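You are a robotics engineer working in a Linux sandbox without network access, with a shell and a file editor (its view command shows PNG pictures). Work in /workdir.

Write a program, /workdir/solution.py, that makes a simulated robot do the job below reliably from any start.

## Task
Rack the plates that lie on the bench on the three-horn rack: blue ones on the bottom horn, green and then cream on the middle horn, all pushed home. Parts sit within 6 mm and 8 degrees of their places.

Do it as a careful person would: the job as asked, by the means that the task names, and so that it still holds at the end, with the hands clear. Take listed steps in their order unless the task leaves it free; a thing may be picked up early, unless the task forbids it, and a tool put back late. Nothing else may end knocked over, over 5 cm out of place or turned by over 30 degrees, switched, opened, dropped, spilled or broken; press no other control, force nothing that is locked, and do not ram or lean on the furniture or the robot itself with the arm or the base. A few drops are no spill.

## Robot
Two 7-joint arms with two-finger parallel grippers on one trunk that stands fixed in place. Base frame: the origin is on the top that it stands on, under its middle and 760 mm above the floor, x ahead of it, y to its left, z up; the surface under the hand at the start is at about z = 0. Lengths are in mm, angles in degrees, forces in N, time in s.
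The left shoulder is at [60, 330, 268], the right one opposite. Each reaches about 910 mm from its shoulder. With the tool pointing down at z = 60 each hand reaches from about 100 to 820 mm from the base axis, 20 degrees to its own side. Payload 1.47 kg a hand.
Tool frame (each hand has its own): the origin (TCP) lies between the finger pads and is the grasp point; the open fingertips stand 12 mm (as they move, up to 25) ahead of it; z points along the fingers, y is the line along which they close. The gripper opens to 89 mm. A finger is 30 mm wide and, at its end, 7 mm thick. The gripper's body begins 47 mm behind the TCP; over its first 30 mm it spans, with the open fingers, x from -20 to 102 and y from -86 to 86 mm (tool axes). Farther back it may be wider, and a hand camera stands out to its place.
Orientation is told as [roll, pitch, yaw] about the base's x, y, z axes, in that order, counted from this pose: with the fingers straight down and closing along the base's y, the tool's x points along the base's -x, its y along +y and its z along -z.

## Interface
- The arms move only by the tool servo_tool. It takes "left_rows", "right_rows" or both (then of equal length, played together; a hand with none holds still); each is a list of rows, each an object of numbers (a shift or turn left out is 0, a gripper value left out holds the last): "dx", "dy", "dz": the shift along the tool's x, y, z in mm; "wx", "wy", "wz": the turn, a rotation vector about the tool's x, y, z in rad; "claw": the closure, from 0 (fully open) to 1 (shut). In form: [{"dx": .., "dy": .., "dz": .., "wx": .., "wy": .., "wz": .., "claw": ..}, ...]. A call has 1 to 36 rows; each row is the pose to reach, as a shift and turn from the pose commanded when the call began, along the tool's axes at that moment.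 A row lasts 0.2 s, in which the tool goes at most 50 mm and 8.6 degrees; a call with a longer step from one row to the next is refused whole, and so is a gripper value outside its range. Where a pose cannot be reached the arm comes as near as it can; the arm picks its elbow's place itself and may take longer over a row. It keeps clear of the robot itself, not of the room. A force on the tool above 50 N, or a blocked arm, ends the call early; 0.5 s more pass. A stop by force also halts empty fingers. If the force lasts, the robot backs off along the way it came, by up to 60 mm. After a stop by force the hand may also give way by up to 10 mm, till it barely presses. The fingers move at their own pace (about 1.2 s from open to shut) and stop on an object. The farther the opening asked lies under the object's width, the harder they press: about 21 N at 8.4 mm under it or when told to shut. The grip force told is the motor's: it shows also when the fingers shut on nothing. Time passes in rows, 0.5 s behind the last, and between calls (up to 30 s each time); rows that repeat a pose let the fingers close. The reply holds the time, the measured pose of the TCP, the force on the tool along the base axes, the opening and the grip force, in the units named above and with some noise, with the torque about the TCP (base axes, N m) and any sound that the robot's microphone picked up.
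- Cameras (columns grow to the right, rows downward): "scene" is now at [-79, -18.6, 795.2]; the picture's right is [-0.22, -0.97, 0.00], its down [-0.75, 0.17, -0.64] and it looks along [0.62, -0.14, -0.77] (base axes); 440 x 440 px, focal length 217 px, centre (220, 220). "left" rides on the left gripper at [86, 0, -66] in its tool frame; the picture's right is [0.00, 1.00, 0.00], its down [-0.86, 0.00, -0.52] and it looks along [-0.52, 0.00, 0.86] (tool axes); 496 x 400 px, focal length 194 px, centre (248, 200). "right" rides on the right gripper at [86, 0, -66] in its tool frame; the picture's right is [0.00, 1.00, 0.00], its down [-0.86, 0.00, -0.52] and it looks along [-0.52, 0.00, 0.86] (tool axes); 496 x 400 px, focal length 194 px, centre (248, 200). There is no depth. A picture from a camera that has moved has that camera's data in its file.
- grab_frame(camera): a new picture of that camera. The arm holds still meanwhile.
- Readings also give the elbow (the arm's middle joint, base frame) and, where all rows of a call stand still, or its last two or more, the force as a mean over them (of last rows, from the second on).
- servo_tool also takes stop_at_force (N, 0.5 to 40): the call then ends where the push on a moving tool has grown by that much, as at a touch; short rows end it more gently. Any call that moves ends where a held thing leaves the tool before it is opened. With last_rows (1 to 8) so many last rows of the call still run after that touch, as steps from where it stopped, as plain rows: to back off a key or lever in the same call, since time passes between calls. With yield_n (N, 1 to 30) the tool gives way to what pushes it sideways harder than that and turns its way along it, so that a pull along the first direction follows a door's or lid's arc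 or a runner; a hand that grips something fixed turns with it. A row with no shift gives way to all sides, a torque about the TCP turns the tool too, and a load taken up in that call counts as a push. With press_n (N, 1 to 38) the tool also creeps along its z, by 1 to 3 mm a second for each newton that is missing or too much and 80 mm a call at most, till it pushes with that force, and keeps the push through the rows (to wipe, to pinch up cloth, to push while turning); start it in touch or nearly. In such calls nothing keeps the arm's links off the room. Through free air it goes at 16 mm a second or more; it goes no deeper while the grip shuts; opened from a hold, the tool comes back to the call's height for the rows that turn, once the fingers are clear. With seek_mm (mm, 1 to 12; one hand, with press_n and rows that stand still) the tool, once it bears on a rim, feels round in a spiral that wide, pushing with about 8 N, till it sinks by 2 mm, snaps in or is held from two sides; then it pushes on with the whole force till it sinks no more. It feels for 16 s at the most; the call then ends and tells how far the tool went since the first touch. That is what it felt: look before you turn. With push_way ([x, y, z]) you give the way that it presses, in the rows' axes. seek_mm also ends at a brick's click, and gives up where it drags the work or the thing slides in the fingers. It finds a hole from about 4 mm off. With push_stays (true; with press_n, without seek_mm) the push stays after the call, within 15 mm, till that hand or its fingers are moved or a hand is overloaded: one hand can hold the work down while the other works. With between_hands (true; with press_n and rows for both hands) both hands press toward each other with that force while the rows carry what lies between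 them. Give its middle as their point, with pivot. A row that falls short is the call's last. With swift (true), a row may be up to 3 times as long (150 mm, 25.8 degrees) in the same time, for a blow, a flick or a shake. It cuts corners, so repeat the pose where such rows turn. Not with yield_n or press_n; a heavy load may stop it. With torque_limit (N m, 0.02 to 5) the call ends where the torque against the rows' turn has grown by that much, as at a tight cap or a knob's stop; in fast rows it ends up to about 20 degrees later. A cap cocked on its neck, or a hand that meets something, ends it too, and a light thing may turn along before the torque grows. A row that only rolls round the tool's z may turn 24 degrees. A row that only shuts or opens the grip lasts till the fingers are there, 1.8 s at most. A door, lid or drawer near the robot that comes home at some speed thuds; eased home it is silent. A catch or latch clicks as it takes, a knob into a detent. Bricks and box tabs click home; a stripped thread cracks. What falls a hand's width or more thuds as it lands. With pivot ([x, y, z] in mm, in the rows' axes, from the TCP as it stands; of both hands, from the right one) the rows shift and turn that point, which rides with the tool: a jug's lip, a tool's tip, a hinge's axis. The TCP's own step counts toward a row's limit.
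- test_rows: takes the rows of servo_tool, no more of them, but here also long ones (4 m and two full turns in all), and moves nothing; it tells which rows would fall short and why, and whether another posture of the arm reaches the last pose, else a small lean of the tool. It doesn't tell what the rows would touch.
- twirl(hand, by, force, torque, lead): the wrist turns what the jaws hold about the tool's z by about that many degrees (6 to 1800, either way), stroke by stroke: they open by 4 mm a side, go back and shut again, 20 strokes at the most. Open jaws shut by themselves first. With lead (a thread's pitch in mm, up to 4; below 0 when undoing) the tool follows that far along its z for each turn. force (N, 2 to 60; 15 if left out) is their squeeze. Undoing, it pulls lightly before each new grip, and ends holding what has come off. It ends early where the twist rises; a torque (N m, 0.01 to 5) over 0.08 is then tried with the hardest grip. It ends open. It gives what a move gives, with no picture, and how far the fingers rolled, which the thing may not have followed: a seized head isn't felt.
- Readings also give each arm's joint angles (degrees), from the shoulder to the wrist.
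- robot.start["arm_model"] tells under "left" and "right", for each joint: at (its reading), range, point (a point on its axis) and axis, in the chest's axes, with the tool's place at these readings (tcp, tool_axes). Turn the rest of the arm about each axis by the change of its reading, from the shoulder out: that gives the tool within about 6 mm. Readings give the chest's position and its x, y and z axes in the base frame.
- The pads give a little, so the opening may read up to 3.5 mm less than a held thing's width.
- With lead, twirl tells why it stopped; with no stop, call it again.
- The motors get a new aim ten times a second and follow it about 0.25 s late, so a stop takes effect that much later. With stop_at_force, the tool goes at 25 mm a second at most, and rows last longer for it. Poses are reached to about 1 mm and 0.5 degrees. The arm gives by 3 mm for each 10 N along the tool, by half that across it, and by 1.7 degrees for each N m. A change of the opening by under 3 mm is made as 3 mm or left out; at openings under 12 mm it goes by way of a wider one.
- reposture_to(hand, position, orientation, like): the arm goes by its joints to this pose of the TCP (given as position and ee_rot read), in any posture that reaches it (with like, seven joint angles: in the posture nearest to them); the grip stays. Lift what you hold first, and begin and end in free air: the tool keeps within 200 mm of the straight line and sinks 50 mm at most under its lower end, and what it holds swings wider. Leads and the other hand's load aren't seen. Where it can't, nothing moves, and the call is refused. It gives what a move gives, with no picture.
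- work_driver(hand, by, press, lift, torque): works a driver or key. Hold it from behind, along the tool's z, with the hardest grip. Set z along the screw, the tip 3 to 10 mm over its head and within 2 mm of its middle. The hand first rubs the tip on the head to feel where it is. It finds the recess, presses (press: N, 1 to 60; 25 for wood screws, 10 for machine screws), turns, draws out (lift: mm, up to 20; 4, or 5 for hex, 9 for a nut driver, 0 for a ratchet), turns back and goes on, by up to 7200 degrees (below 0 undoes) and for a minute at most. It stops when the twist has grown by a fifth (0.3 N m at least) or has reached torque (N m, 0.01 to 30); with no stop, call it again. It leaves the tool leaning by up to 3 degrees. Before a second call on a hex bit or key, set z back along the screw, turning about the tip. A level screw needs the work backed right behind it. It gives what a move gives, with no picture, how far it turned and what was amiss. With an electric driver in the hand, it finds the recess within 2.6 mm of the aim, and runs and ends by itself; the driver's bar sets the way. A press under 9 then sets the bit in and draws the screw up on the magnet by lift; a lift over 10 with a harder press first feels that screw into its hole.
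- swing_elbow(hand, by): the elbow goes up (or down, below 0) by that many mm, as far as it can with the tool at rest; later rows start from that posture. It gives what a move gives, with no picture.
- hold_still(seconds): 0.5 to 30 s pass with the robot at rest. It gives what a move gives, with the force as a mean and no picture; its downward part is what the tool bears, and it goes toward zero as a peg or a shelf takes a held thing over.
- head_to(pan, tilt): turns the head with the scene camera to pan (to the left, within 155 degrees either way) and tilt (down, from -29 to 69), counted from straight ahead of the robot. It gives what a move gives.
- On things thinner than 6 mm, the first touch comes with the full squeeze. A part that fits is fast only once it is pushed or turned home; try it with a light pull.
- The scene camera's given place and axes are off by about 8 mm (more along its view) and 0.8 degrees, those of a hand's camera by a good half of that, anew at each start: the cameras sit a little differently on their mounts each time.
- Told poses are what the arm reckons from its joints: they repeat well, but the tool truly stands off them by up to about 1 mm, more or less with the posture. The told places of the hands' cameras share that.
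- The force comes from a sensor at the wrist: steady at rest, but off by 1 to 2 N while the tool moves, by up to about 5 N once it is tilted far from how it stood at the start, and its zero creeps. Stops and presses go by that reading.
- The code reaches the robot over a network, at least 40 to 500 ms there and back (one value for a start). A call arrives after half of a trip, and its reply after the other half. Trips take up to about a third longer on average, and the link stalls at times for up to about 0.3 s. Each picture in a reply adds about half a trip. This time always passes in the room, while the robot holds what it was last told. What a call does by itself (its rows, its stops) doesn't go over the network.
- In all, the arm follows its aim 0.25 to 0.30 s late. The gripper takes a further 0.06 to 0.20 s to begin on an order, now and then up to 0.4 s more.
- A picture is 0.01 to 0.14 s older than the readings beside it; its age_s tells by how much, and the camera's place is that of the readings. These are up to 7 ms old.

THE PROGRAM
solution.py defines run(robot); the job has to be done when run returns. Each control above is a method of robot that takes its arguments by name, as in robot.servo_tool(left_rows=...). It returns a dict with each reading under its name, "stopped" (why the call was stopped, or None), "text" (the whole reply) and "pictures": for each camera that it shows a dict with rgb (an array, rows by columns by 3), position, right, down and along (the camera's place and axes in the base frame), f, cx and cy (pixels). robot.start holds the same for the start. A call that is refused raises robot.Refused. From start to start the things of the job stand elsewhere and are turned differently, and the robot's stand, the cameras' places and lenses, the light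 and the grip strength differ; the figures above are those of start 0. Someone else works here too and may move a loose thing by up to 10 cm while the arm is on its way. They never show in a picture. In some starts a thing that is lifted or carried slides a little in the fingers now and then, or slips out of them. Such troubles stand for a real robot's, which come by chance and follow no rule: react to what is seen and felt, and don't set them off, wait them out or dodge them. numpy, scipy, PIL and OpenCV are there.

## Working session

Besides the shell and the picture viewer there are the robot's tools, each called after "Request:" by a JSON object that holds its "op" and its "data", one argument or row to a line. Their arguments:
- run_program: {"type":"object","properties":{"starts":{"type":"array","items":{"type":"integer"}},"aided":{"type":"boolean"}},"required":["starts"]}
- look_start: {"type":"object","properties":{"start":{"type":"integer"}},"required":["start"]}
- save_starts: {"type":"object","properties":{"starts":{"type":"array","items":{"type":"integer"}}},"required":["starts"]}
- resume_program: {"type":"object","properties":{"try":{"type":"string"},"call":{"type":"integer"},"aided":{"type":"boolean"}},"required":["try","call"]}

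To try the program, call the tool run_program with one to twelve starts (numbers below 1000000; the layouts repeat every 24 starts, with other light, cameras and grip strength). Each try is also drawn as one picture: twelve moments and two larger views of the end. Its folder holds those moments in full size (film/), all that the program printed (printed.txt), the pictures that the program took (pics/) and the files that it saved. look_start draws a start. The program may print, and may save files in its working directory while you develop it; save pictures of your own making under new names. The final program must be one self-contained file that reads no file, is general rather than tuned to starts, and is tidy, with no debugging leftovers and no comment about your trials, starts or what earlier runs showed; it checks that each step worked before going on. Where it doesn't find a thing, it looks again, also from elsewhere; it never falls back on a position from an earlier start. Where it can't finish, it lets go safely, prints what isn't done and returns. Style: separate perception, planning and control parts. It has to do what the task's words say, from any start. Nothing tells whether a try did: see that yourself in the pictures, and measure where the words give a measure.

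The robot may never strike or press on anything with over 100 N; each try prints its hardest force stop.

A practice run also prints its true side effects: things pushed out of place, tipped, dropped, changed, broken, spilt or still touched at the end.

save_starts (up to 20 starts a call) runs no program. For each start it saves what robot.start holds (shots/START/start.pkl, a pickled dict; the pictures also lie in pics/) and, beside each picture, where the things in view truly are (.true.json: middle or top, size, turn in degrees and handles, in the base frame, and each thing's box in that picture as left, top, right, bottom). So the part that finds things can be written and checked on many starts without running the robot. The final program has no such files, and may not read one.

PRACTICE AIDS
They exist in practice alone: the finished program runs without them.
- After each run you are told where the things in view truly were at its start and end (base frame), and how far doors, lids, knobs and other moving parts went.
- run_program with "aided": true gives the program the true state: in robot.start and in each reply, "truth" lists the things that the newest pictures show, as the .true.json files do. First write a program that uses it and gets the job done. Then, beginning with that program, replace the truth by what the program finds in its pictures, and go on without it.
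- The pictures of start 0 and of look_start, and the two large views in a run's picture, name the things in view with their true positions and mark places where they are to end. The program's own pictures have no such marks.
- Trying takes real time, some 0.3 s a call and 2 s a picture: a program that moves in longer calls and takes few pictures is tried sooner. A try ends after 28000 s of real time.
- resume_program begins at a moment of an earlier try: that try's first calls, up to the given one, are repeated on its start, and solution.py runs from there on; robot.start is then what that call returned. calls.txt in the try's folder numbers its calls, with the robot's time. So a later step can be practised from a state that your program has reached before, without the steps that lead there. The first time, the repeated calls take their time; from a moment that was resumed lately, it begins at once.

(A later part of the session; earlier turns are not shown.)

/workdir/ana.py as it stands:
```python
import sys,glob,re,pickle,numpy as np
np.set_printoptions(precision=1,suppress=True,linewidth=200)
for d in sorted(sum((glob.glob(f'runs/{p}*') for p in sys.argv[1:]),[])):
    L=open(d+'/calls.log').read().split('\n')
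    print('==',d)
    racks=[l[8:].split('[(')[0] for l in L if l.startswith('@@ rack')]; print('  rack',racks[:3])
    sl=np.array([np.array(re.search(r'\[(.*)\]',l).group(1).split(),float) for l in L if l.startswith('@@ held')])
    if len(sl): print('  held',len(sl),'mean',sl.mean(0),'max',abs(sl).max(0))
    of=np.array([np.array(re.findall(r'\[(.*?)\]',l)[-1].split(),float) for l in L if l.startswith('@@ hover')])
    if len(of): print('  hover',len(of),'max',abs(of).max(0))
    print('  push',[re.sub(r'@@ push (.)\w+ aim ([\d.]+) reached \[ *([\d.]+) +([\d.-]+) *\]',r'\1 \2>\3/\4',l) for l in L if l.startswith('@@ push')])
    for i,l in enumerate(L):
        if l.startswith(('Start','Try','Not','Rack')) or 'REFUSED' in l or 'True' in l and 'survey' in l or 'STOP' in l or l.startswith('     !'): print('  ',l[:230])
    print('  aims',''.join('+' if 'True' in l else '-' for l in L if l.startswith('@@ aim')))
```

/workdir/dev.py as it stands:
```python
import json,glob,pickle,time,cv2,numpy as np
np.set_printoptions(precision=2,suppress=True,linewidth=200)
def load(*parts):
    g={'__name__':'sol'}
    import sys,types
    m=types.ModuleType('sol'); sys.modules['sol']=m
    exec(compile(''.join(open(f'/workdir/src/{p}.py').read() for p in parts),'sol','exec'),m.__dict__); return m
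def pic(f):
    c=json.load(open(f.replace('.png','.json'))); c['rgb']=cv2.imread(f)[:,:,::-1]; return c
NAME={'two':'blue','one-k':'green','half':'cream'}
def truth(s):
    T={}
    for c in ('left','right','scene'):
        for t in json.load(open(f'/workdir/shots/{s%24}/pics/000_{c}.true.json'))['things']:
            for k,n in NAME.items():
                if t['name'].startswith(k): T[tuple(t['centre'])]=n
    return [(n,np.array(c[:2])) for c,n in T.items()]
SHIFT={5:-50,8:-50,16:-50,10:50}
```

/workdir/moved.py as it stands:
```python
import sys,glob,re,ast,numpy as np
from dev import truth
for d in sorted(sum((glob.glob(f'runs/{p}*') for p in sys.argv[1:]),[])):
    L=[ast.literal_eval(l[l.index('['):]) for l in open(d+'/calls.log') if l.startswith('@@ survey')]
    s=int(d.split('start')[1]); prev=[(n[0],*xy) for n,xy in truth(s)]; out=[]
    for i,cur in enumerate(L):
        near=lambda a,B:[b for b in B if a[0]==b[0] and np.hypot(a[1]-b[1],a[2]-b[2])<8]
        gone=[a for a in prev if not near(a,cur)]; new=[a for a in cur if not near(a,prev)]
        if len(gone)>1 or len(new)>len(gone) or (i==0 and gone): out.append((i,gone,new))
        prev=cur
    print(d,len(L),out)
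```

Request:
{"op": "run_program", "data": {
  "starts": [104,112,117,120,121,122,123,124,125,126]
}}

```text
start 104: the program ran to its end; ended at 1825 s after 918 calls; force stops 0; side effects: none; picture: runs/037_start104/film.png
truly, at the start (base frame, mm): two-kilo weight plate middle [432.0, -44.0, 10.0], turned 89.0 degrees; two-kilo weight plate middle [405.0, -477.0, 10.0], turned 93.0 degrees; two-kilo weight plate middle [414.0, -257.0, 10.0], turned 89.0 degrees; one-kilo weight plate middle [408.0, 174.0, 8.0], turned 106.0 degrees; one-kilo weight plate middle [616.0, 204.0, 8.0], turned 82.0 degrees; one-kilo weight plate middle [643.0, -201.0, 8.0], turned 91.0 degrees; one-kilo weight plate middle [616.0, -546.0, 8.0], turned 92.0 degrees; half-kilo weight plate middle [418.0, -675.0, 6.0], turned 91.0 degrees; half-kilo weight plate middle [629.0, 18.0, 6.0], turned 91.0 degrees; half-kilo weight plate middle [658.0, -373.0, 6.0], turned 95.0 degrees; half-kilo weight plate middle [649.0, -743.0, 6.0], turned 111.0 degrees; one-and-a-half-kilo weight plate middle [179.0, -600.0, 600.0], turned 92.0 degrees; one-and-a-half-kilo weight plate middle [198.0, -600.0, 601.0], turned 95.0 degrees; loading pin middle [-20.0, -875.0, 105.0], turned 110.0 degrees; five-kilo weight plate middle [183.0, -600.0, 145.0], turned 92.0 degrees
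truly, at the end (base frame, mm): two-kilo weight plate middle [206.0, -600.0, 146.0], turned 86.0 degrees; two-kilo weight plate middle [244.0, -600.0, 148.0], turned 93.0 degrees; two-kilo weight plate middle [225.0, -600.0, 147.0], turned 90.0 degrees; half-kilo weight plate middle [277.0, -600.0, 390.0], turned 95.0 degrees; one-and-a-half-kilo weight plate middle [198.0, -600.0, 601.0], turned 95.0 degrees; one-and-a-half-kilo weight plate middle [179.0, -600.0, 600.0], turned 92.0 degrees
truly, parts that move: check scale tare button slides from 0 (shut) to 2 (open) mm: -0 at the start, -0 to -0 on the way, -0 at the end
Racked 3 blue, 4 green, 4 cream.

start 112: the program ran to its end; ended at 1514 s after 883 calls; force stops 0; side effects: none; picture: runs/037_start112/film.png
truly, at the start (base frame, mm): two-kilo weight plate middle [410.0, -34.0, 10.0], turned 90.0 degrees; two-kilo weight plate middle [391.0, -495.0, 10.0], turned 92.0 degrees; two-kilo weight plate middle [410.0, -270.0, 10.0], turned 84.0 degrees; one-kilo weight plate middle [420.0, 201.0, 8.0], turned 91.0 degrees; one-kilo weight plate middle [608.0, 164.0, 8.0], turned 87.0 degrees; one-kilo weight plate middle [639.0, -190.0, 8.0], turned 94.0 degrees; one-kilo weight plate middle [611.0, -540.0, 8.0], turned 89.0 degrees; half-kilo weight plate middle [433.0, -710.0, 6.0], turned 89.0 degrees; half-kilo weight plate middle [654.0, -12.0, 6.0], turned 86.0 degrees; half-kilo weight plate middle [616.0, -364.0, 6.0], turned 84.0 degrees; half-kilo weight plate middle [639.0, -755.0, 6.0], turned 67.0 degrees; one-and-a-half-kilo weight plate middle [198.0, -600.0, 601.0], turned 95.0 degrees; one-and-a-half-kilo weight plate middle [179.0, -600.0, 600.0], turned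 92.0 degrees; five-kilo weight plate middle [183.0, -600.0, 145.0], turned 92.0 degrees
truly, at the end (base frame, mm): two-kilo weight plate middle [206.0, -600.0, 146.0], turned 87.0 degrees; two-kilo weight plate middle [245.0, -600.0, 148.0], turned 93.0 degrees; two-kilo weight plate middle [225.0, -600.0, 147.0], turned 90.0 degrees; half-kilo weight plate middle [264.0, -600.0, 389.0], turned 93.0 degrees; half-kilo weight plate middle [276.0, -600.0, 390.0], turned 90.0 degrees; one-and-a-half-kilo weight plate middle [198.0, -600.0, 601.0], turned 95.0 degrees; one-and-a-half-kilo weight plate middle [179.0, -600.0, 600.0], turned 92.0 degrees
truly, parts that move: check scale tare button slides from 0 (shut) to 2 (open) mm: -0 at the start, -0 to -0 on the way, -0 at the end
Racked 3 blue, 4 green, 4 cream.

start 117: the program ran to its end; ended at 1624 s after 888 calls; force stops 0; side effects: none; picture: runs/037_start117/film.png
truly, at the start (base frame, mm): two-kilo weight plate middle [488.0, -36.0, 10.0], turned 89.0 degrees; two-kilo weight plate middle [475.0, -495.0, 10.0], turned 90.0 degrees; two-kilo weight plate middle [464.0, -266.0, 10.0], turned 88.0 degrees; one-kilo weight plate middle [481.0, 188.0, 8.0], turned 108.0 degrees; one-kilo weight plate middle [679.0, 165.0, 8.0], turned 90.0 degrees; one-kilo weight plate middle [693.0, -194.0, 8.0], turned 95.0 degrees; one-kilo weight plate middle [688.0, -534.0, 8.0], turned 95.0 degrees; half-kilo weight plate middle [500.0, -680.0, 6.0], turned 86.0 degrees; half-kilo weight plate middle [716.0, -17.0, 6.0], turned 94.0 degrees; half-kilo weight plate middle [690.0, -365.0, 6.0], turned 90.0 degrees; half-kilo weight plate middle [699.0, -718.0, 6.0], turned 104.0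 degrees; five-kilo weight plate middle [233.0, -600.0, 145.0], turned 92.0 degrees
truly, at the end (base frame, mm): two-kilo weight plate middle [256.0, -600.0, 146.0], turned 86.0 degrees; two-kilo weight plate middle [294.0, -600.0, 148.0], turned 92.0 degrees; two-kilo weight plate middle [275.0, -600.0, 147.0], turned 88.0 degrees; one-kilo weight plate middle [258.0, -600.0, 386.0], turned 88.0 degrees; one-kilo weight plate middle [273.0, -600.0, 387.0], turned 90.0 degrees; half-kilo weight plate middle [314.0, -600.0, 389.0], turned 90.0 degrees; half-kilo weight plate middle [301.0, -600.0, 388.0], turned 88.0 degrees; half-kilo weight plate middle [327.0, -600.0, 390.0], turned 90.0 degrees; one-and-a-half-kilo weight plate middle [248.0, -600.0, 601.0], turned 95.0 degrees; one-and-a-half-kilo weight plate middle [229.0, -600.0, 600.0], turned 92.0 degrees; five-kilo weight plate middle [233.0, -600.0, 145.0], turned 92.0 degrees
truly, parts that move: check scale tare button slides from 0 (shut) to 2 (open) mm: -0 at the start, -0 to -0 on the way, -0 at the end
Racked 3 blue, 4 green, 4 cream.

start 120: the program ran to its end; ended at 1751 s after 971 calls; force stops 0; side effects: none; picture: runs/037_start120/film.png
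truly, at the start (base frame, mm): two-kilo weight plate middle [465.0, -37.0, 10.0], turned 87.0 degrees; two-kilo weight plate middle [475.0, -482.0, 10.0], turned 88.0 degrees; two-kilo weight plate middle [460.0, -251.0, 10.0], turned 90.0 degrees; one-kilo weight plate middle [478.0, 193.0, 8.0], turned 88.0 degrees; one-kilo weight plate middle [661.0, 171.0, 8.0], turned 87.0 degrees; one-kilo weight plate middle [705.0, -191.0, 8.0], turned 94.0 degrees; one-kilo weight plate middle [682.0, -543.0, 8.0], turned 99.0 degrees; half-kilo weight plate middle [468.0, -676.0, 6.0], turned 88.0 degrees; half-kilo weight plate middle [657.0, -21.0, 6.0], turned 91.0 degrees; half-kilo weight plate middle [680.0, -360.0, 6.0], turned 90.0 degrees; half-kilo weight plate middle [676.0, -754.0, 6.0], turned 107.0 degrees; loading pin middle [30.0, -875.0, 105.0], turned 110.0 degrees; one-and-a-half-kilo weight plate middle [230.0, -600.0, 600.0], turned 92.0 degrees; one-and-a-half-kilo weight plate middle [248.0, -600.0, 601.0], turned 95.0 degrees; five-kilo weight plate middle [234.0, -600.0, 145.0], turned 92.0 degrees
truly, at the end (base frame, mm): two-kilo weight plate middle [256.0, -600.0, 146.0], turned 86.0 degrees; two-kilo weight plate middle [295.0, -600.0, 148.0], turned 92.0 degrees; two-kilo weight plate middle [276.0, -600.0, 147.0], turned 91.0 degrees; one-kilo weight plate middle [259.0, -600.0, 386.0], turned 88.0 degrees; one-kilo weight plate middle [274.0, -600.0, 387.0], turned 90.0 degrees; half-kilo weight plate middle [314.0, -600.0, 389.0], turned 90.0 degrees; half-kilo weight plate middle [301.0, -600.0, 388.0], turned 88.0 degrees; half-kilo weight plate middle [327.0, -600.0, 390.0], turned 93.0 degrees; one-and-a-half-kilo weight plate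 middle [248.0, -600.0, 601.0], turned 95.0 degrees; one-and-a-half-kilo weight plate middle [230.0, -600.0, 600.0], turned 92.0 degrees; five-kilo weight plate middle [234.0, -600.0, 145.0], turned 92.0 degrees
truly, parts that move: check scale tare button slides from 0 (shut) to 2 (open) mm: -0 at the start, -0 to -0 on the way, -0 at the end
Racked 3 blue, 4 green, 4 cream.

start 121: the program ran to its end; ended at 1688 s after 886 calls; force stops 0; side effects: none; picture: runs/037_start121/film.png
truly, at the start (base frame, mm): two-kilo weight plate middle [487.0, -30.0, 10.0], turned 89.0 degrees; two-kilo weight plate middle [474.0, -491.0, 10.0], turned 95.0 degrees; two-kilo weight plate middle [470.0, -254.0, 10.0], turned 85.0 degrees; one-kilo weight plate middle [468.0, 178.0, 8.0], turned 97.0 degrees; one-kilo weight plate middle [656.0, 170.0, 8.0], turned 89.0 degrees; one-kilo weight plate middle [692.0, -185.0, 8.0], turned 93.0 degrees; one-kilo weight plate middle [681.0, -539.0, 8.0], turned 84.0 degrees; half-kilo weight plate middle [498.0, -678.0, 6.0], turned 89.0 degrees; half-kilo weight plate middle [680.0, -5.0, 6.0], turned 89.0 degrees; half-kilo weight plate middle [667.0, -360.0, 6.0], turned 84.0 degrees; half-kilo weight plate middle [678.0, -740.0, 6.0], turned 73.0 degrees; one-and-a-half-kilo weight plate middle [248.0, -600.0, 601.0], turned 95.0 degrees; one-and-a-half-kilo weight plate middle [229.0, -600.0, 600.0], turned 92.0 degrees; five-kilo weight plate middle [233.0, -600.0, 145.0], turned 92.0 degrees
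truly, at the end (base frame, mm): two-kilo weight plate middle [256.0, -600.0, 146.0], turned 86.0 degrees; two-kilo weight plate middle [295.0, -600.0, 148.0], turned 92.0 degrees; two-kilo weight plate middle [275.0, -600.0, 147.0], turned 90.0 degrees; one-kilo weight plate middle [258.0, -600.0, 386.0], turned 90.0 degrees; one-kilo weight plate middle [273.0, -600.0, 387.0], turned 91.0 degrees; half-kilo weight plate middle [314.0, -600.0, 389.0], turned 92.0 degrees; half-kilo weight plate middle [301.0, -600.0, 388.0], turned 90.0 degrees; half-kilo weight plate middle [326.0, -600.0, 390.0], turned 89.0 degrees; one-and-a-half-kilo weight plate middle [248.0, -600.0, 601.0], turned 95.0 degrees; one-and-a-half-kilo weight plate middle [229.0, -600.0, 600.0], turned 92.0 degrees; five-kilo weight plate middle [233.0, -600.0, 145.0], turned 92.0 degrees
truly, parts that move: check scale tare button slides from 0 (shut) to 2 (open) mm: -0 at the start, -0 to -0 on the way, -0 at the end
Racked 3 blue, 4 green, 4 cream.

start 122: the program ran to its end; ended at 1890 s after 916 calls; force stops 0; side effects: none; picture: runs/037_start122/film.png
truly, at the start (base frame, mm): two-kilo weight plate middle [475.0, -36.0, 10.0], turned 95.0 degrees; two-kilo weight plate middle [469.0, -501.0, 10.0], turned 98.0 degrees; two-kilo weight plate middle [467.0, -275.0, 10.0], turned 90.0 degrees; one-kilo weight plate middle [479.0, 187.0, 8.0], turned 106.0 degrees; one-kilo weight plate middle [685.0, 186.0, 8.0], turned 97.0 degrees; one-kilo weight plate middle [692.0, -182.0, 8.0], turned 83.0 degrees; one-kilo weight plate middle [701.0, -539.0, 8.0], turned 94.0 degrees; half-kilo weight plate middle [478.0, -701.0, 6.0], turned 91.0 degrees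; half-kilo weight plate middle [673.0, 1.0, 6.0], turned 94.0 degrees; half-kilo weight plate middle [683.0, -364.0, 6.0], turned 90.0 degrees; half-kilo weight plate middle [667.0, -709.0, 6.0], turned 90.0 degrees; one-and-a-half-kilo weight plate middle [248.0, -600.0, 601.0], turned 95.0 degrees; one-and-a-half-kilo weight plate middle [230.0, -600.0, 600.0], turned 92.0 degrees; five-kilo weight plate middle [234.0, -600.0, 145.0], turned 92.0 degrees
truly, at the end (base frame, mm): two-kilo weight plate middle [256.0, -600.0, 146.0], turned 87.0 degrees; two-kilo weight plate middle [295.0, -600.0, 148.0], turned 93.0 degrees; two-kilo weight plate middle [275.0, -600.0, 147.0], turned 89.0 degrees; one-kilo weight plate middle [259.0, -600.0, 386.0], turned 87.0 degrees; one-kilo weight plate middle [274.0, -600.0, 387.0], turned 90.0 degrees; half-kilo weight plate middle [314.0, -600.0, 389.0], turned 92.0 degrees; half-kilo weight plate middle [301.0, -600.0, 388.0], turned 91.0 degrees; half-kilo weight plate middle [327.0, -600.0, 390.0], turned 91.0 degrees; one-and-a-half-kilo weight plate middle [248.0, -600.0, 601.0], turned 95.0 degrees; one-and-a-half-kilo weight plate middle [230.0, -600.0, 600.0], turned 92.0 degrees; five-kilo weight plate middle [234.0, -600.0, 145.0], turned 92.0 degrees
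truly, parts that move: check scale tare button slides from 0 (shut) to 2 (open) mm: -0 at the start, -0 to -0 on the way, -0 at the end
Racked 3 blue, 4 green, 4 cream.

start 123: the program ran to its end; ended at 1755 s after 910 calls; force stops 0; side effects: none; picture: runs/037_start123/film.png
truly, at the start (base frame, mm): two-kilo weight plate middle [469.0, -39.0, 10.0], turned 93.0 degrees; two-kilo weight plate middle [486.0, -487.0, 10.0], turned 93.0 degrees; two-kilo weight plate middle [478.0, -261.0, 10.0], turned 94.0 degrees; one-kilo weight plate middle [451.0, 198.0, 8.0], turned 93.0 degrees; one-kilo weight plate middle [671.0, 187.0, 8.0], turned 100.0 degrees; one-kilo weight plate middle [684.0, -176.0, 8.0], turned 86.0 degrees; one-kilo weight plate middle [690.0, -534.0, 8.0], turned 94.0 degrees; half-kilo weight plate middle [480.0, -689.0, 6.0], turned 69.0 degrees; half-kilo weight plate middle [682.0, 4.0, 6.0], turned 89.0 degrees; half-kilo weight plate middle [693.0, -348.0, 6.0], turned 92.0 degrees; half-kilo weight plate middle [683.0, -720.0, 6.0], turned 78.0 degrees; one-and-a-half-kilo weight plate middle [248.0, -600.0, 601.0], turned 95.0 degrees; one-and-a-half-kilo weight plate middle [229.0, -600.0, 600.0], turned 92.0 degrees
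truly, at the end (base frame, mm): two-kilo weight plate middle [256.0, -600.0, 146.0], turned 87.0 degrees; two-kilo weight plate middle [295.0, -600.0, 148.0], turned 95.0 degrees; two-kilo weight plate middle [275.0, -600.0, 147.0], turned 89.0 degrees; one-kilo weight plate middle [259.0, -600.0, 386.0], turned 88.0 degrees; one-kilo weight plate middle [274.0, -600.0, 387.0], turned 91.0 degrees; half-kilo weight plate middle [314.0, -600.0, 389.0], turned 90.0 degrees; half-kilo weight plate middle [301.0, -600.0, 388.0], turned 91.0 degrees; half-kilo weight plate middle [327.0, -600.0, 390.0], turned 92.0 degrees; one-and-a-half-kilo weight plate middle [248.0, -600.0, 601.0], turned 95.0 degrees; one-and-a-half-kilo weight plate middle [229.0, -600.0, 600.0], turned 92.0 degrees; five-kilo weight plate middle [233.0, -600.0, 145.0], turned 92.0 degrees
truly, parts that move: check scale tare button slides from 0 (shut) to 2 (open) mm: -0 at the start, -0 to -0 on the way, -0 at the end
Trying again: the right arm did not come to its posture.
Trying again: the right arm did not come to its posture.
Racked 3 blue, 4 green, 4 cream.

start 124: the program ran to its end; ended at 1584 s after 898 calls; force stops 0; side effects: none; picture: runs/037_start124/film.png
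truly, at the start (base frame, mm): two-kilo weight plate middle [472.0, -38.0, 10.0], turned 85.0 degrees; two-kilo weight plate middle [448.0, -513.0, 10.0], turned 90.0 degrees; two-kilo weight plate middle [452.0, -276.0, 10.0], turned 84.0 degrees; one-kilo weight plate middle [461.0, 203.0, 8.0], turned 123.0 degrees; one-kilo weight plate middle [702.0, 209.0, 8.0], turned 82.0 degrees; one-kilo weight plate middle [682.0, -182.0, 8.0], turned 98.0 degrees; one-kilo weight plate middle [679.0, -554.0, 8.0], turned 86.0 degrees; half-kilo weight plate middle [493.0, -703.0, 6.0], turned 98.0 degrees; half-kilo weight plate middle [712.0, 6.0, 6.0], turned 94.0 degrees; half-kilo weight plate middle [668.0, -366.0, 6.0], turned 86.0 degrees; half-kilo weight plate middle [681.0, -728.0, 6.0], turned 92.0 degrees; one-and-a-half-kilo weight plate middle [248.0, -600.0, 601.0], turned 95.0 degrees; one-and-a-half-kilo weight plate middle [230.0, -600.0, 600.0], turned 92.0 degrees
truly, at the end (base frame, mm): two-kilo weight plate middle [256.0, -600.0, 146.0], turned 86.0 degrees; two-kilo weight plate middle [295.0, -600.0, 148.0], turned 90.0 degrees; two-kilo weight plate middle [276.0, -600.0, 147.0], turned 90.0 degrees; one-kilo weight plate middle [259.0, -600.0, 386.0], turned 88.0 degrees; one-kilo weight plate middle [274.0, -600.0, 387.0], turned 90.0 degrees; half-kilo weight plate middle [314.0, -600.0, 389.0], turned 92.0 degrees; half-kilo weight plate middle [301.0, -600.0, 388.0], turned 89.0 degrees; half-kilo weight plate middle [327.0, -600.0, 390.0], turned 91.0 degrees; one-and-a-half-kilo weight plate middle [248.0, -600.0, 601.0], turned 95.0 degrees; one-and-a-half-kilo weight plate middle [230.0, -600.0, 600.0], turned 92.0 degrees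; five-kilo weight plate middle [234.0, -600.0, 145.0], turned 92.0 degrees
truly, parts that move: check scale tare button slides from 0 (shut) to 2 (open) mm: -0 at the start, -0 to -0 on the way, -0 at the end
Racked 3 blue, 4 green, 4 cream.

start 125: the program ran to its end; ended at 1667 s after 898 calls; force stops 0; side effects: none; picture: runs/037_start125/film.png
truly, at the start (base frame, mm): two-kilo weight plate middle [425.0, -40.0, 10.0], turned 90.0 degrees; two-kilo weight plate middle [419.0, -495.0, 10.0], turned 96.0 degrees; two-kilo weight plate middle [419.0, -259.0, 10.0], turned 95.0 degrees; one-kilo weight plate middle [424.0, 181.0, 8.0], turned 106.0 degrees; one-kilo weight plate middle [653.0, 164.0, 8.0], turned 90.0 degrees; one-kilo weight plate middle [637.0, -183.0, 8.0], turned 92.0 degrees; one-kilo weight plate middle [624.0, -550.0, 8.0], turned 92.0 degrees; half-kilo weight plate middle [452.0, -705.0, 6.0], turned 95.0 degrees; half-kilo weight plate middle [648.0, -6.0, 6.0], turned 94.0 degrees; half-kilo weight plate middle [616.0, -361.0, 6.0], turned 92.0 degrees; half-kilo weight plate middle [638.0, -739.0, 6.0], turned 63.0 degrees; one-and-a-half-kilo weight plate middle [198.0, -600.0, 601.0], turned 95.0 degrees; one-and-a-half-kilo weight plate middle [180.0, -600.0, 600.0], turned 92.0 degrees
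truly, at the end (base frame, mm): two-kilo weight plate middle [206.0, -600.0, 146.0], turned 87.0 degrees; two-kilo weight plate middle [245.0, -600.0, 148.0], turned 93.0 degrees; two-kilo weight plate middle [225.0, -600.0, 147.0], turned 91.0 degrees; half-kilo weight plate middle [277.0, -600.0, 390.0], turned 89.0 degrees; one-and-a-half-kilo weight plate middle [198.0, -600.0, 601.0], turned 95.0 degrees; one-and-a-half-kilo weight plate middle [180.0, -600.0, 600.0], turned 92.0 degrees
truly, parts that move: check scale tare button slides from 0 (shut) to 2 (open) mm: -0 at the start, -0 to -0 on the way, -0 at the end
Racked 3 blue, 4 green, 4 cream.

start 126: the program ran to its end; ended at 1583 s after 898 calls; force stops 0; side effects: none; picture: runs/037_start126/film.png
truly, at the start (base frame, mm): two-kilo weight plate middle [457.0, -33.0, 10.0], turned 86.0 degrees; two-kilo weight plate middle [456.0, -492.0, 10.0], turned 101.0 degrees; two-kilo weight plate middle [464.0, -260.0, 10.0], turned 86.0 degrees; one-kilo weight plate middle [473.0, 195.0, 8.0], turned 60.0 degrees; one-kilo weight plate middle [699.0, 181.0, 8.0], turned 94.0 degrees; one-kilo weight plate middle [681.0, -183.0, 8.0], turned 91.0 degrees; one-kilo weight plate middle [702.0, -531.0, 8.0], turned 91.0 degrees; half-kilo weight plate middle [471.0, -704.0, 6.0], turned 94.0 degrees; half-kilo weight plate middle [680.0, -10.0, 6.0], turned 97.0 degrees; half-kilo weight plate middle [713.0, -355.0, 6.0], turned 90.0 degrees; half-kilo weight plate middle [708.0, -723.0, 6.0], turned 88.0 degrees
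truly, at the end (base frame, mm): two-kilo weight plate middle [256.0, -600.0, 146.0], turned 86.0 degrees; two-kilo weight plate middle [295.0, -600.0, 148.0], turned 93.0 degrees; two-kilo weight plate middle [276.0, -600.0, 147.0], turned 90.0 degrees; one-kilo weight plate middle [259.0, -600.0, 386.0], turned 88.0 degrees; one-kilo weight plate middle [274.0, -600.0, 387.0], turned 89.0 degrees; half-kilo weight plate middle [314.0, -600.0, 389.0], turned 93.0 degrees; half-kilo weight plate middle [301.0, -600.0, 388.0], turned 88.0 degrees; half-kilo weight plate middle [326.0, -600.0, 390.0], turned 88.0 degrees; one-and-a-half-kilo weight plate middle [248.0, -600.0, 601.0], turned 95.0 degrees; one-and-a-half-kilo weight plate middle [230.0, -600.0, 600.0], turned 92.0 degrees; five-kilo weight plate middle [234.0, -600.0, 145.0], turned 92.0 degrees
truly, parts that move: check scale tare button slides from 0 (shut) to 2 (open) mm: -0 at the start, -0 to -0 on the way, -0 at the end
Racked 3 blue, 4 green, 4 cream.
```

```bash
cd /workdir && python3 ana.py 037 | cut -c1-260 && python3 moved.py 037 | cut -c1-400
```

```text
== runs/037_start104
  rack ['[ 335.5 -606.     0. ] 0.06 ', '[ 326.2 -601.6    0. ] 0.04 ', '[ 326.2 -599.2    0. ] 0.61 ']
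  held 26 mean [-0.8 -1.3 -2.3] max [ 1.5  2.6 10.1]
  hover 18 max [3.7 3.3 0. ]
  push ['b 121.0>110.5/26.8', 'b 90.8>90.9/13.9', 'b 71.3>71.8/11.9', 'g 151.0>140.8/15.4', 'g 125.0>125.5/8.8', 'g 109.6>109.6/7.9', 'g 94.1>94.6/6.7', 'c 81.2>81.7/5.2', 'c 68.2>69./4.9', 'c 55.3>56./4.4', 'c 42.3>42.8/4.5']
   @@ survey True [('g', 616, 205), ('c', 651, -741), ('c', 660, -372), ('g', 618, -545), ('g', 407, 173), ('g', 646, -198), ('c', 419, -675), ('c', 630, 20)]
     #393 servo19 r t784.1 p[304.4,-593.9,457.9] e[4.7,-45.1,-92.6] F[-2.6,-1.3,-7.1] T[0.03,0.0,0.07] g14.8/27.7 q[-46,-45,12,132,-28,64,-118] {'stop_at_force': 10.0} STOP row 16 (right hand): the force on the tool changed by as muc
   @@ survey True [('c', 651, -741), ('c', 660, -371), ('c', 420, -675), ('c', 630, 20)]
     #760 servo19 r t1541.0 p[316.5,-593.9,446.5] e[4.1,-44.8,-92.3] F[-3.8,-0.4,-1.6] T[-0.01,-0.04,0.12] g12.3/27.6 q[-46,-43,14,132,-28,63,-117] {'stop_at_force': 10.0} STOP row 11 (right hand): the force on the tool changed by as
     #766 servo20 r t1549.3 p[339.4,-593.6,446.1] e[5.0,-44.8,-92.4] F[1.4,-0.3,-6.2] T[0.0,-0.14,0.12] g12.3/27.9 q[-46,-40,15,130,-29,62,-114] {'stop_at_force': 10.0} STOP row 3 (right hand): the force on the tool changed by as muc
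     #772 servo19 r t1558.2 p[315.2,-593.4,446.6] e[4.5,-44.9,-92.4] F[0.3,0.3,-2.4] T[0.0,-0.08,0.11] g12.3/28.3 q[-45,-44,12,133,-29,63,-116] {'stop_at_force': 10.0} STOP row 12 (right hand): the force on the tool changed by as muc
     #778 servo19 r t1567.9 p[316.9,-594.1,446.3] e[4.4,-45.1,-92.4] F[-2.4,-0.8,-3.2] T[-0.05,-0.02,0.08] g12.3/28.5 q[-44,-43,12,132,-30,63,-115] {'stop_at_force': 10.0} STOP row 11 (right hand): the force on the tool changed by as
   @@ survey True []
   Racked 3 blue, 4 green, 4 cream.
  aims ++++++++++-++++
== runs/037_start112
  rack ['[ 326.  -609.6    0. ] -0.2 ', '[ 325.4 -602.6    0. ] -0.57 ', '[ 327.5 -600.1    0. ] 0.62 ']
  held 22 mean [-0.   0.5 -1.3] max [0.8 4.8 2.7]
  hover 18 max [2.7 4.  0. ]
  push ['b 121.0>112.2/26.9', 'b 92.5>92.5/14.2', 'b 73.0>73.6/13.7', 'g 151.0>142.8/17.2', 'g 127.0>127.1/7.1', 'g 111.6>111.7/7.1', 'g 96.1>96.2/7.2', 'c 83.2>83.3/4.1', 'c 70.2>70.8/3.5', 'c 57.3>57.9/4.2', 'c 44.3>45.2/4.6']
   @@ survey True [('g', 609, 165), ('c', 617, -364), ('c', 639, -755), ('g', 420, 202), ('g', 611, -539), ('g', 640, -189), ('c', 433, -710), ('c', 655, -11)]
   @@ survey True [('c', 639, -755), ('c', 617, -364), ('c', 433, -710), ('c', 655, -11)]
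   @@ survey True []
   Racked 3 blue, 4 green, 4 cream.
  aims +++++++++++
== runs/037_start117
  rack ['[ 377.1 -606.9    0. ] -0.56 ', '[ 375.8 -600.8    0. ] 0.01 ', '[ 376.6 -599.2    0. ] 0.51 ']
  held 22 mean [-0.4 -0.3 -0.6] max [1.3 2.5 2.4]
  hover 19 max [1.7 3.2 0. ]
  push ['b 121.0>111.4/25.7', 'b 91.7>92.4/14.8', 'b 72.2>73./11.7', 'g 151.0>141.6/15.4', 'g 125.8>126.1/7.1', 'g 110.4>110.8/7.6', 'g 94.9>95.9/7.9', 'c 82.0>82.3/4.', 'c 69.0>69.3/4.2', 'c 56.1>56.3/4.8', 'c 43.1>43.8/4.5']
   @@ survey True [('g', 481, 190), ('c', 501, -679), ('c', 700, -716), ('g', 679, 166), ('c', 691, -363), ('g', 689, -532), ('g', 695, -190), ('c', 718, -15)]
   @@ survey True [('c', 691, -363), ('c', 717, -15), ('c', 502, -680), ('c', 702, -718)]
   @@ survey True []
   Racked 3 blue, 4 green, 4 cream.
  aims +++++++++++
== runs/037_start120
  rack ['[ 383.4 -608.6    0. ] 0.03 ', '[ 374.1 -602.6    0. ] -0.67 ', '[ 375.8 -599.7    0. ] 0.54 ']
  held 33 mean [-0.7 -0.6  0.3] max [4.  2.9 4.4]
  hover 21 max [2.4 2.9 0. ]
  push ['b 121.0>110.3/22.5', 'b 90.5>90.6/12.9', 'b 71.1>71.3/12.7', 'g 151.0>140.8/17.6', 'g 125.1>125.3/7.3', 'g 109.6>109.9/7.3', 'g 94.2>94.9/7.3', 'c 81.2>81.6/4.2', 'c 68.3>69.2/5.4', 'c 55.3>56.3/4.2', 'c 42.4>42.4/4.9']
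     #108 servo20 r t166.6 p[382.1,-593.6,231.4] e[6.1,-45.2,-93.5] F[4.8,-2.9,-18.6] T[0.23,-0.13,-0.09] g18.8/28.0 q[-32,-23,7,150,-58,43,-73] {'stop_at_force': 10.0} STOP row 4 (right hand): the force on the tool changed by as muc
     #114 servo20 r t173.9 p[381.9,-594.1,230.4] e[6.3,-45.1,-93.8] F[4.1,-3.0,-18.3] T[0.26,-0.1,-0.07] g18.8/28.2 q[-32,-23,6,150,-58,43,-73] {'stop_at_force': 10.0} STOP row 4 (right hand): the force on the tool changed by as much
     #120 servo21 r t181.3 p[380.5,-590.1,227.7] e[6.6,-45.5,-93.6] F[5.1,-2.9,-18.5] T[0.15,-0.3,-0.02] g18.8/27.9 q[-32,-24,7,151,-59,43,-72] {'stop_at_force': 10.0} STOP row 8 (right hand): the force on the tool changed by as much
     #199 servo20 r t331.8 p[382.5,-594.5,225.7] e[5.5,-44.6,-93.2] F[0.2,1.6,-2.9] T[0.49,0.19,-0.07] g18.8/27.8 q[-34,-22,8,150,-58,42,-74] {'stop_at_force': 10.0} STOP row 7 (right hand): the force on the tool changed by as much a
     #276 servo20 r t482.1 p[382.1,-592.7,225.5] e[5.9,-44.6,-93.3] F[1.5,0.3,-4.1] T[0.34,0.13,-0.06] g18.8/27.9 q[-33,-22,8,150,-58,42,-73] {'stop_at_force': 10.0} STOP row 6 (right hand): the force on the tool changed by as much a
     #282 servo20 r t489.4 p[380.1,-593.2,224.8] e[5.8,-44.7,-93.4] F[-1.4,-0.5,-4.3] T[0.29,0.27,-0.04] g18.8/27.9 q[-33,-23,8,150,-58,42,-73] {'stop_at_force': 10.0} STOP row 7 (right hand): the force on the tool changed by as much
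     #288 servo20 r t496.9 p[383.1,-595.1,220.7] e[6.0,-44.6,-93.4] F[4.9,-1.5,-12.1] T[0.22,-0.05,-0.06] g19.1/27.6 q[-33,-21,7,150,-59,42,-72] {'stop_at_force': 10.0} STOP row 7 (right hand): the force on the tool changed by as muc
     #294 servo20 r t504.4 p[382.1,-593.3,225.4] e[5.7,-44.7,-93.3] F[1.9,0.4,-7.0] T[0.34,0.09,-0.05] g18.8/27.9 q[-32,-22,7,150,-58,43,-73] {'stop_at_force': 10.0} STOP row 7 (right hand): the force on the tool changed by as much a
   @@ survey True [('g', 477, 195), ('g', 660, 172), ('c', 679, -360), ('g', 682, -542), ('c', 655, -20), ('g', 704, -189), ('c', 469, -676), ('c', 677, -754)]
   @@ survey True [('c', 679, -360), ('c', 656, -20), ('c', 468, -676), ('c', 677, -754)]
     #712 servo20 r t1282.9 p[387.8,-594.0,446.2] e[4.9,-44.9,-92.2] F[2.5,-0.7,-3.4] T[0.12,0.12,-0.11] g12.5/27.9 q[-46,-31,19,123,-31,63,-109] {'stop_at_force': 10.0} STOP row 3 (right hand): the force on the tool changed by as mu
     #718 servo19 r t1289.0 p[385.9,-594.8,446.9] e[4.4,-45.0,-92.4] F[4.0,-0.5,-2.0] T[0.07,0.04,-0.06] g12.5/28.0 q[-46,-31,19,123,-31,64,-109] {'stop_at_force': 10.0} STOP row 4 (right hand): the force on the tool changed by as mu
     #724 servo20 r t1295.2 p[388.3,-594.8,444.4] e[5.1,-44.9,-92.7] F[3.0,-0.4,-4.3] T[0.06,0.07,-0.08] g12.5/28.0 q[-46,-31,19,124,-31,63,-108] {'stop_at_force': 10.0} STOP row 4 (right hand): the force on the tool changed by as mu
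   @@ survey True []
   Racked 3 blue, 4 green, 4 cream.
  aims ---+-+----++++++---+++
== runs/037_start121
  rack ['[ 383.3 -608.6    0. ] -0.14 ', '[ 376.4 -600.2    0. ] -0.52 ', '[ 376.6 -598.9    0. ] 0.26 ']
  held 23 mean [ 0.1  0.4 -2.7] max [ 1.   1.9 11.9]
  hover 19 max [2.3 3.5 0. ]
  push ['b 121.0>112./24.7', 'b 92.2>92.4/12.5', 'b 72.8>73.2/12.2', 'g 151.0>142.4/17.', 'g 126.7>127./8.5', 'g 111.2>111.5/8.1', 'g 95.8>96.4/7.3', 'c 82.8>83.2/4.2', 'c 69.9>70./4.1', 'c 56.9>57.1/4.6', 'c 44.0>44.6/4.7']
   @@ survey True [('g', 656, 170), ('g', 468, 179), ('c', 666, -359), ('g', 680, -538), ('g', 692, -182), ('c', 681, -5), ('c', 497, -678), ('c', 678, -740)]
   @@ survey True [('c', 666, -359), ('c', 681, -5), ('c', 498, -677), ('c', 677, -740)]
     #825 servo15 r t1596.6 p[378.9,-593.8,447.3] e[4.7,-44.9,-92.9] F[1.6,-0.9,-5.3] T[-0.03,0.28,-0.19] g12.3/26.9 q[-67,-38,32,125,-16,59,-120] {'stop_at_force': 10.0} STOP row 6 (right hand): the force on the tool changed by as m
   @@ survey True []
   Racked 3 blue, 4 green, 4 cream.
  aims ++++++++++-+
== runs/037_start122
  rack ['[ 391.3 -603.     0. ] -0.23 ', '[ 376.8 -601.4    0. ] -0.36 ', '[ 379.9 -600.9    0. ] 0.61 ']
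  held 27 mean [ 0.5 -1.5  0.5] max [0.8 3.2 1.9]
  hover 19 max [1.8 2.5 0. ]
  push ['b 121.0>113.6/25.2', 'b 93.9>94.2/13.5', 'b 74.4>74.7/12.4', 'g 151.0>144.4/18.', 'g 128.7>128.7/7.7', 'g 113.2>113.4/8.3', 'g 97.8>98.2/7.4', 'c 84.8>85.8/4.2', 'c 71.9>72.7/4.4', 'c 58.9>59./5.1', 'c 46.0>46.5/4.2']
   @@ survey True [('g', 478, 188), ('g', 684, 186), ('c', 684, -364), ('g', 702, -540), ('c', 673, 1), ('g', 691, -182), ('c', 669, -711), ('c', 479, -702)]
     #531 servo19 r t1113.0 p[381.7,-595.5,454.5] e[4.8,-45.0,-92.8] F[0.3,-0.1,-9.4] T[0.12,0.14,-0.11] g15.2/26.3 q[-46,-32,18,122,-31,64,-110] {'stop_at_force': 10.0} STOP row 6 (right hand): the force on the tool changed by as mu
   @@ survey True [('c', 684, -365), ('c', 673, 1), ('c', 668, -710), ('c', 478, -702)]
     #615 servo19 r t1275.6 p[389.8,-593.7,446.0] e[4.6,-45.2,-92.3] F[2.7,-0.7,-3.8] T[0.13,0.06,-0.09] g12.3/25.5 q[-58,-34,27,124,-24,60,-113] {'stop_at_force': 10.0} STOP row 4 (right hand): the force on the tool changed by as mu
     #621 servo19 r t1283.4 p[389.6,-593.5,446.3] e[4.2,-44.9,-92.2] F[2.2,-0.4,-3.5] T[0.16,0.06,-0.08] g12.3/26.1 q[-57,-33,27,123,-25,61,-113] {'stop_at_force': 10.0} STOP row 4 (right hand): the force on the tool changed by as mu
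     #627 servo19 r t1290.8 p[389.5,-593.7,444.5] e[4.4,-45.0,-92.2] F[1.9,-0.6,-4.1] T[0.16,0.05,-0.06] g12.3/26.2 q[-57,-33,27,124,-25,61,-113] {'stop_at_force': 10.0} STOP row 4 (right hand): the force on the tool changed by as mu
     #633 servo19 r t1299.1 p[382.2,-595.4,446.9] e[4.5,-44.9,-92.3] F[1.8,-0.7,-3.4] T[0.16,0.03,-0.11] g12.3/26.0 q[-56,-34,25,124,-25,61,-114] {'stop_at_force': 10.0} STOP row 6 (right hand): the force on the tool changed by as mu
   @@ survey True []
   Racked 3 blue, 4 green, 4 cream.
  aims ++++++-+----++++
== runs/037_start123
  rack ['[ 381.4 -606.8    0. ] -0.09 ', '[ 376.  -600.4    0. ] -0.32 ', '[ 376.3 -599.     0. ] 0.52 ']
  held 22 mean [-0.5  0.1 -1.6] max [0.9 1.2 8.2]
  hover 18 max [1.9 2.2 0. ]
  push ['b 121.0>111.6/22.4', 'b 91.8>92.6/12.9', 'b 72.4>72.8/12.4', 'g 151.0>141.8/16.', 'g 126.0>126.7/7.3', 'g 110.6>111.3/7.3', 'g 95.1>95.6/7.2', 'c 82.2>82.9/4.2', 'c 69.2>70.7/31.3', 'c 56.3>56.7/4.9', 'c 43.3>43.4/4.2']
   Trying again: the right arm did not come to its posture.
   @@ survey True [('g', 450, 199), ('g', 671, 188), ('g', 690, -533), ('c', 693, -348), ('g', 685, -175), ('c', 683, 6), ('c', 479, -689), ('c', 683, -720)]
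   Trying again: the right arm did not come to its posture.
   @@ survey True [('c', 693, -348), ('c', 683, 6), ('c', 479, -689), ('c', 683, -720)]
   @@ survey True []
   Racked 3 blue, 4 green, 4 cream.
  aims +++++++++++
== runs/037_start124
  rack ['[ 380.9 -607.8    0. ] -0.12 ', '[ 376.2 -601.1    0. ] -0.17 ', '[ 376.5 -599.     0. ] 0.52 ']
  held 26 mean [-0.  -0.6  0.1] max [0.8 2.4 1.6]
  hover 19 max [2.3 3.7 0. ]
  push ['b 121.0>111.5/25.1', 'b 91.7>92.1/12.6', 'b 72.3>72.8/12.8', 'g 151.0>141.8/19.7', 'g 126.1>126.4/7.1', 'g 110.6>110.8/8.3', 'g 95.2>95.6/6.8', 'c 82.2>82.5/4.3', 'c 69.3>69.5/3.8', 'c 56.3>56.5/4.9', 'c 43.4>43.9/3.8']
   @@ survey True [('g', 460, 204), ('g', 702, 209), ('c', 669, -365), ('g', 679, -554), ('g', 682, -184), ('c', 711, 7), ('c', 494, -704), ('c', 683, -729)]
   @@ survey True [('c', 669, -365), ('c', 711, 7), ('c', 494, -704), ('c', 682, -729)]
     #599 servo19 r t1066.8 p[380.2,-592.7,447.1] e[5.0,-44.7,-92.6] F[2.3,0.5,-4.8] T[0.04,0.05,-0.05] g12.3/27.7 q[-52,-34,23,125,-27,62,-112] {'stop_at_force': 10.0} STOP row 6 (right hand): the force on the tool changed by as muc
     #605 servo20 r t1072.8 p[386.8,-593.8,446.7] e[4.7,-45.1,-92.2] F[0.9,0.4,-3.7] T[-0.05,0.1,-0.08] g12.3/28.4 q[-52,-32,23,124,-28,62,-111] {'stop_at_force': 10.0} STOP row 3 (right hand): the force on the tool changed by as muc
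     #611 servo20 r t1078.7 p[388.6,-593.2,444.9] e[4.3,-44.9,-92.0] F[3.2,-0.7,-5.2] T[-0.05,-0.01,-0.03] g12.3/27.9 q[-52,-32,23,124,-28,62,-111] {'stop_at_force': 10.0} STOP row 3 (right hand): the force on the tool changed by as 
     #617 servo19 r t1085.1 p[379.7,-592.9,448.4] e[4.2,-45.1,-92.0] F[1.3,-0.6,-4.8] T[-0.08,0.09,-0.09] g12.3/27.6 q[-51,-33,22,124,-28,63,-112] {'stop_at_force': 10.0} STOP row 6 (right hand): the force on the tool changed by as m
   @@ survey True []
   Racked 3 blue, 4 green, 4 cream.
  aims +++++++----++++
== runs/037_start125
  rack ['[ 331.4 -610.1    0. ] -0.23 ', '[ 326.4 -601.1    0. ] -0.17 ', '[ 325.6 -598.7    0. ] 0.48 ']
  held 23 mean [-0.3  0.5 -1.7] max [0.6 2.2 7.9]
  hover 18 max [4.2 3.1 0. ]
  push ['b 121.0>110.2/25.1', 'b 90.4>91./13.3', 'b 71.0>71.5/12.1', 'g 151.0>140.8/18.4', 'g 125.0>125.3/8.2', 'g 109.6>109.8/8.3', 'g 94.1>94.3/7.3', 'c 81.2>81.7/4.', 'c 68.2>68.3/4.6', 'c 55.3>55.7/4.6', 'c 42.3>42.4/4.7']
   @@ survey True [('g', 653, 165), ('c', 638, -738), ('g', 424, 182), ('c', 615, -360), ('g', 624, -550), ('g', 636, -182), ('c', 451, -704), ('c', 647, -6)]
     #337 servo19 r t611.5 p[314.9,-593.3,459.0] e[4.7,-45.0,-93.1] F[-2.0,0.4,-7.6] T[0.05,0.09,0.02] g14.8/28.2 q[-40,-42,10,130,-32,67,-114] {'stop_at_force': 10.0} STOP row 11 (right hand): the force on the tool changed by as muc
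   @@ survey True [('c', 638, -738), ('c', 615, -360), ('c', 451, -704), ('c', 646, -6)]
   @@ survey True []
   Racked 3 blue, 4 green, 4 cream.
  aims ++++++++++++
== runs/037_start126
  rack ['[ 381.8 -608.1    0. ] -0.1 ', '[ 376.5 -600.4    0. ] -0.32 ', '[ 377.4 -599.3    0. ] 0.21 ']
  held 22 mean [-0.2  1.3 -1.7] max [2.1 3.3 8.8]
  hover 20 max [1.7 2.3 0. ]
  push ['b 121.0>112.1/22.1', 'b 92.4>92.6/12.', 'b 72.9>73.1/13.1', 'g 151.0>142.6/19.7', 'g 126.8>126.9/6.5', 'g 111.4>111.6/7.4', 'g 95.9>96.7/7.1', 'c 83.0>83.9/5.', 'c 70.0>70.1/4.8', 'c 57.1>58.1/4.3', 'c 44.1>45.4/4.7']
   @@ survey True [('g', 703, -530), ('g', 475, 196), ('c', 714, -354), ('g', 701, 183), ('g', 683, -181), ('c', 684, -8), ('c', 472, -705), ('c', 710, -724)]
   @@ survey True [('c', 714, -355), ('c', 684, -8), ('c', 472, -705), ('c', 710, -724)]
   @@ survey True []
   Racked 3 blue, 4 green, 4 cream.
  aims +++++++++++
runs/037_start104 24 []
runs/037_start112 24 []
runs/037_start117 25 []
runs/037_start120 27 []
runs/037_start121 25 []
runs/037_start122 25 []
runs/037_start123 24 []
runs/037_start124 25 []
runs/037_start125 24 []
runs/037_start126 26 []
```

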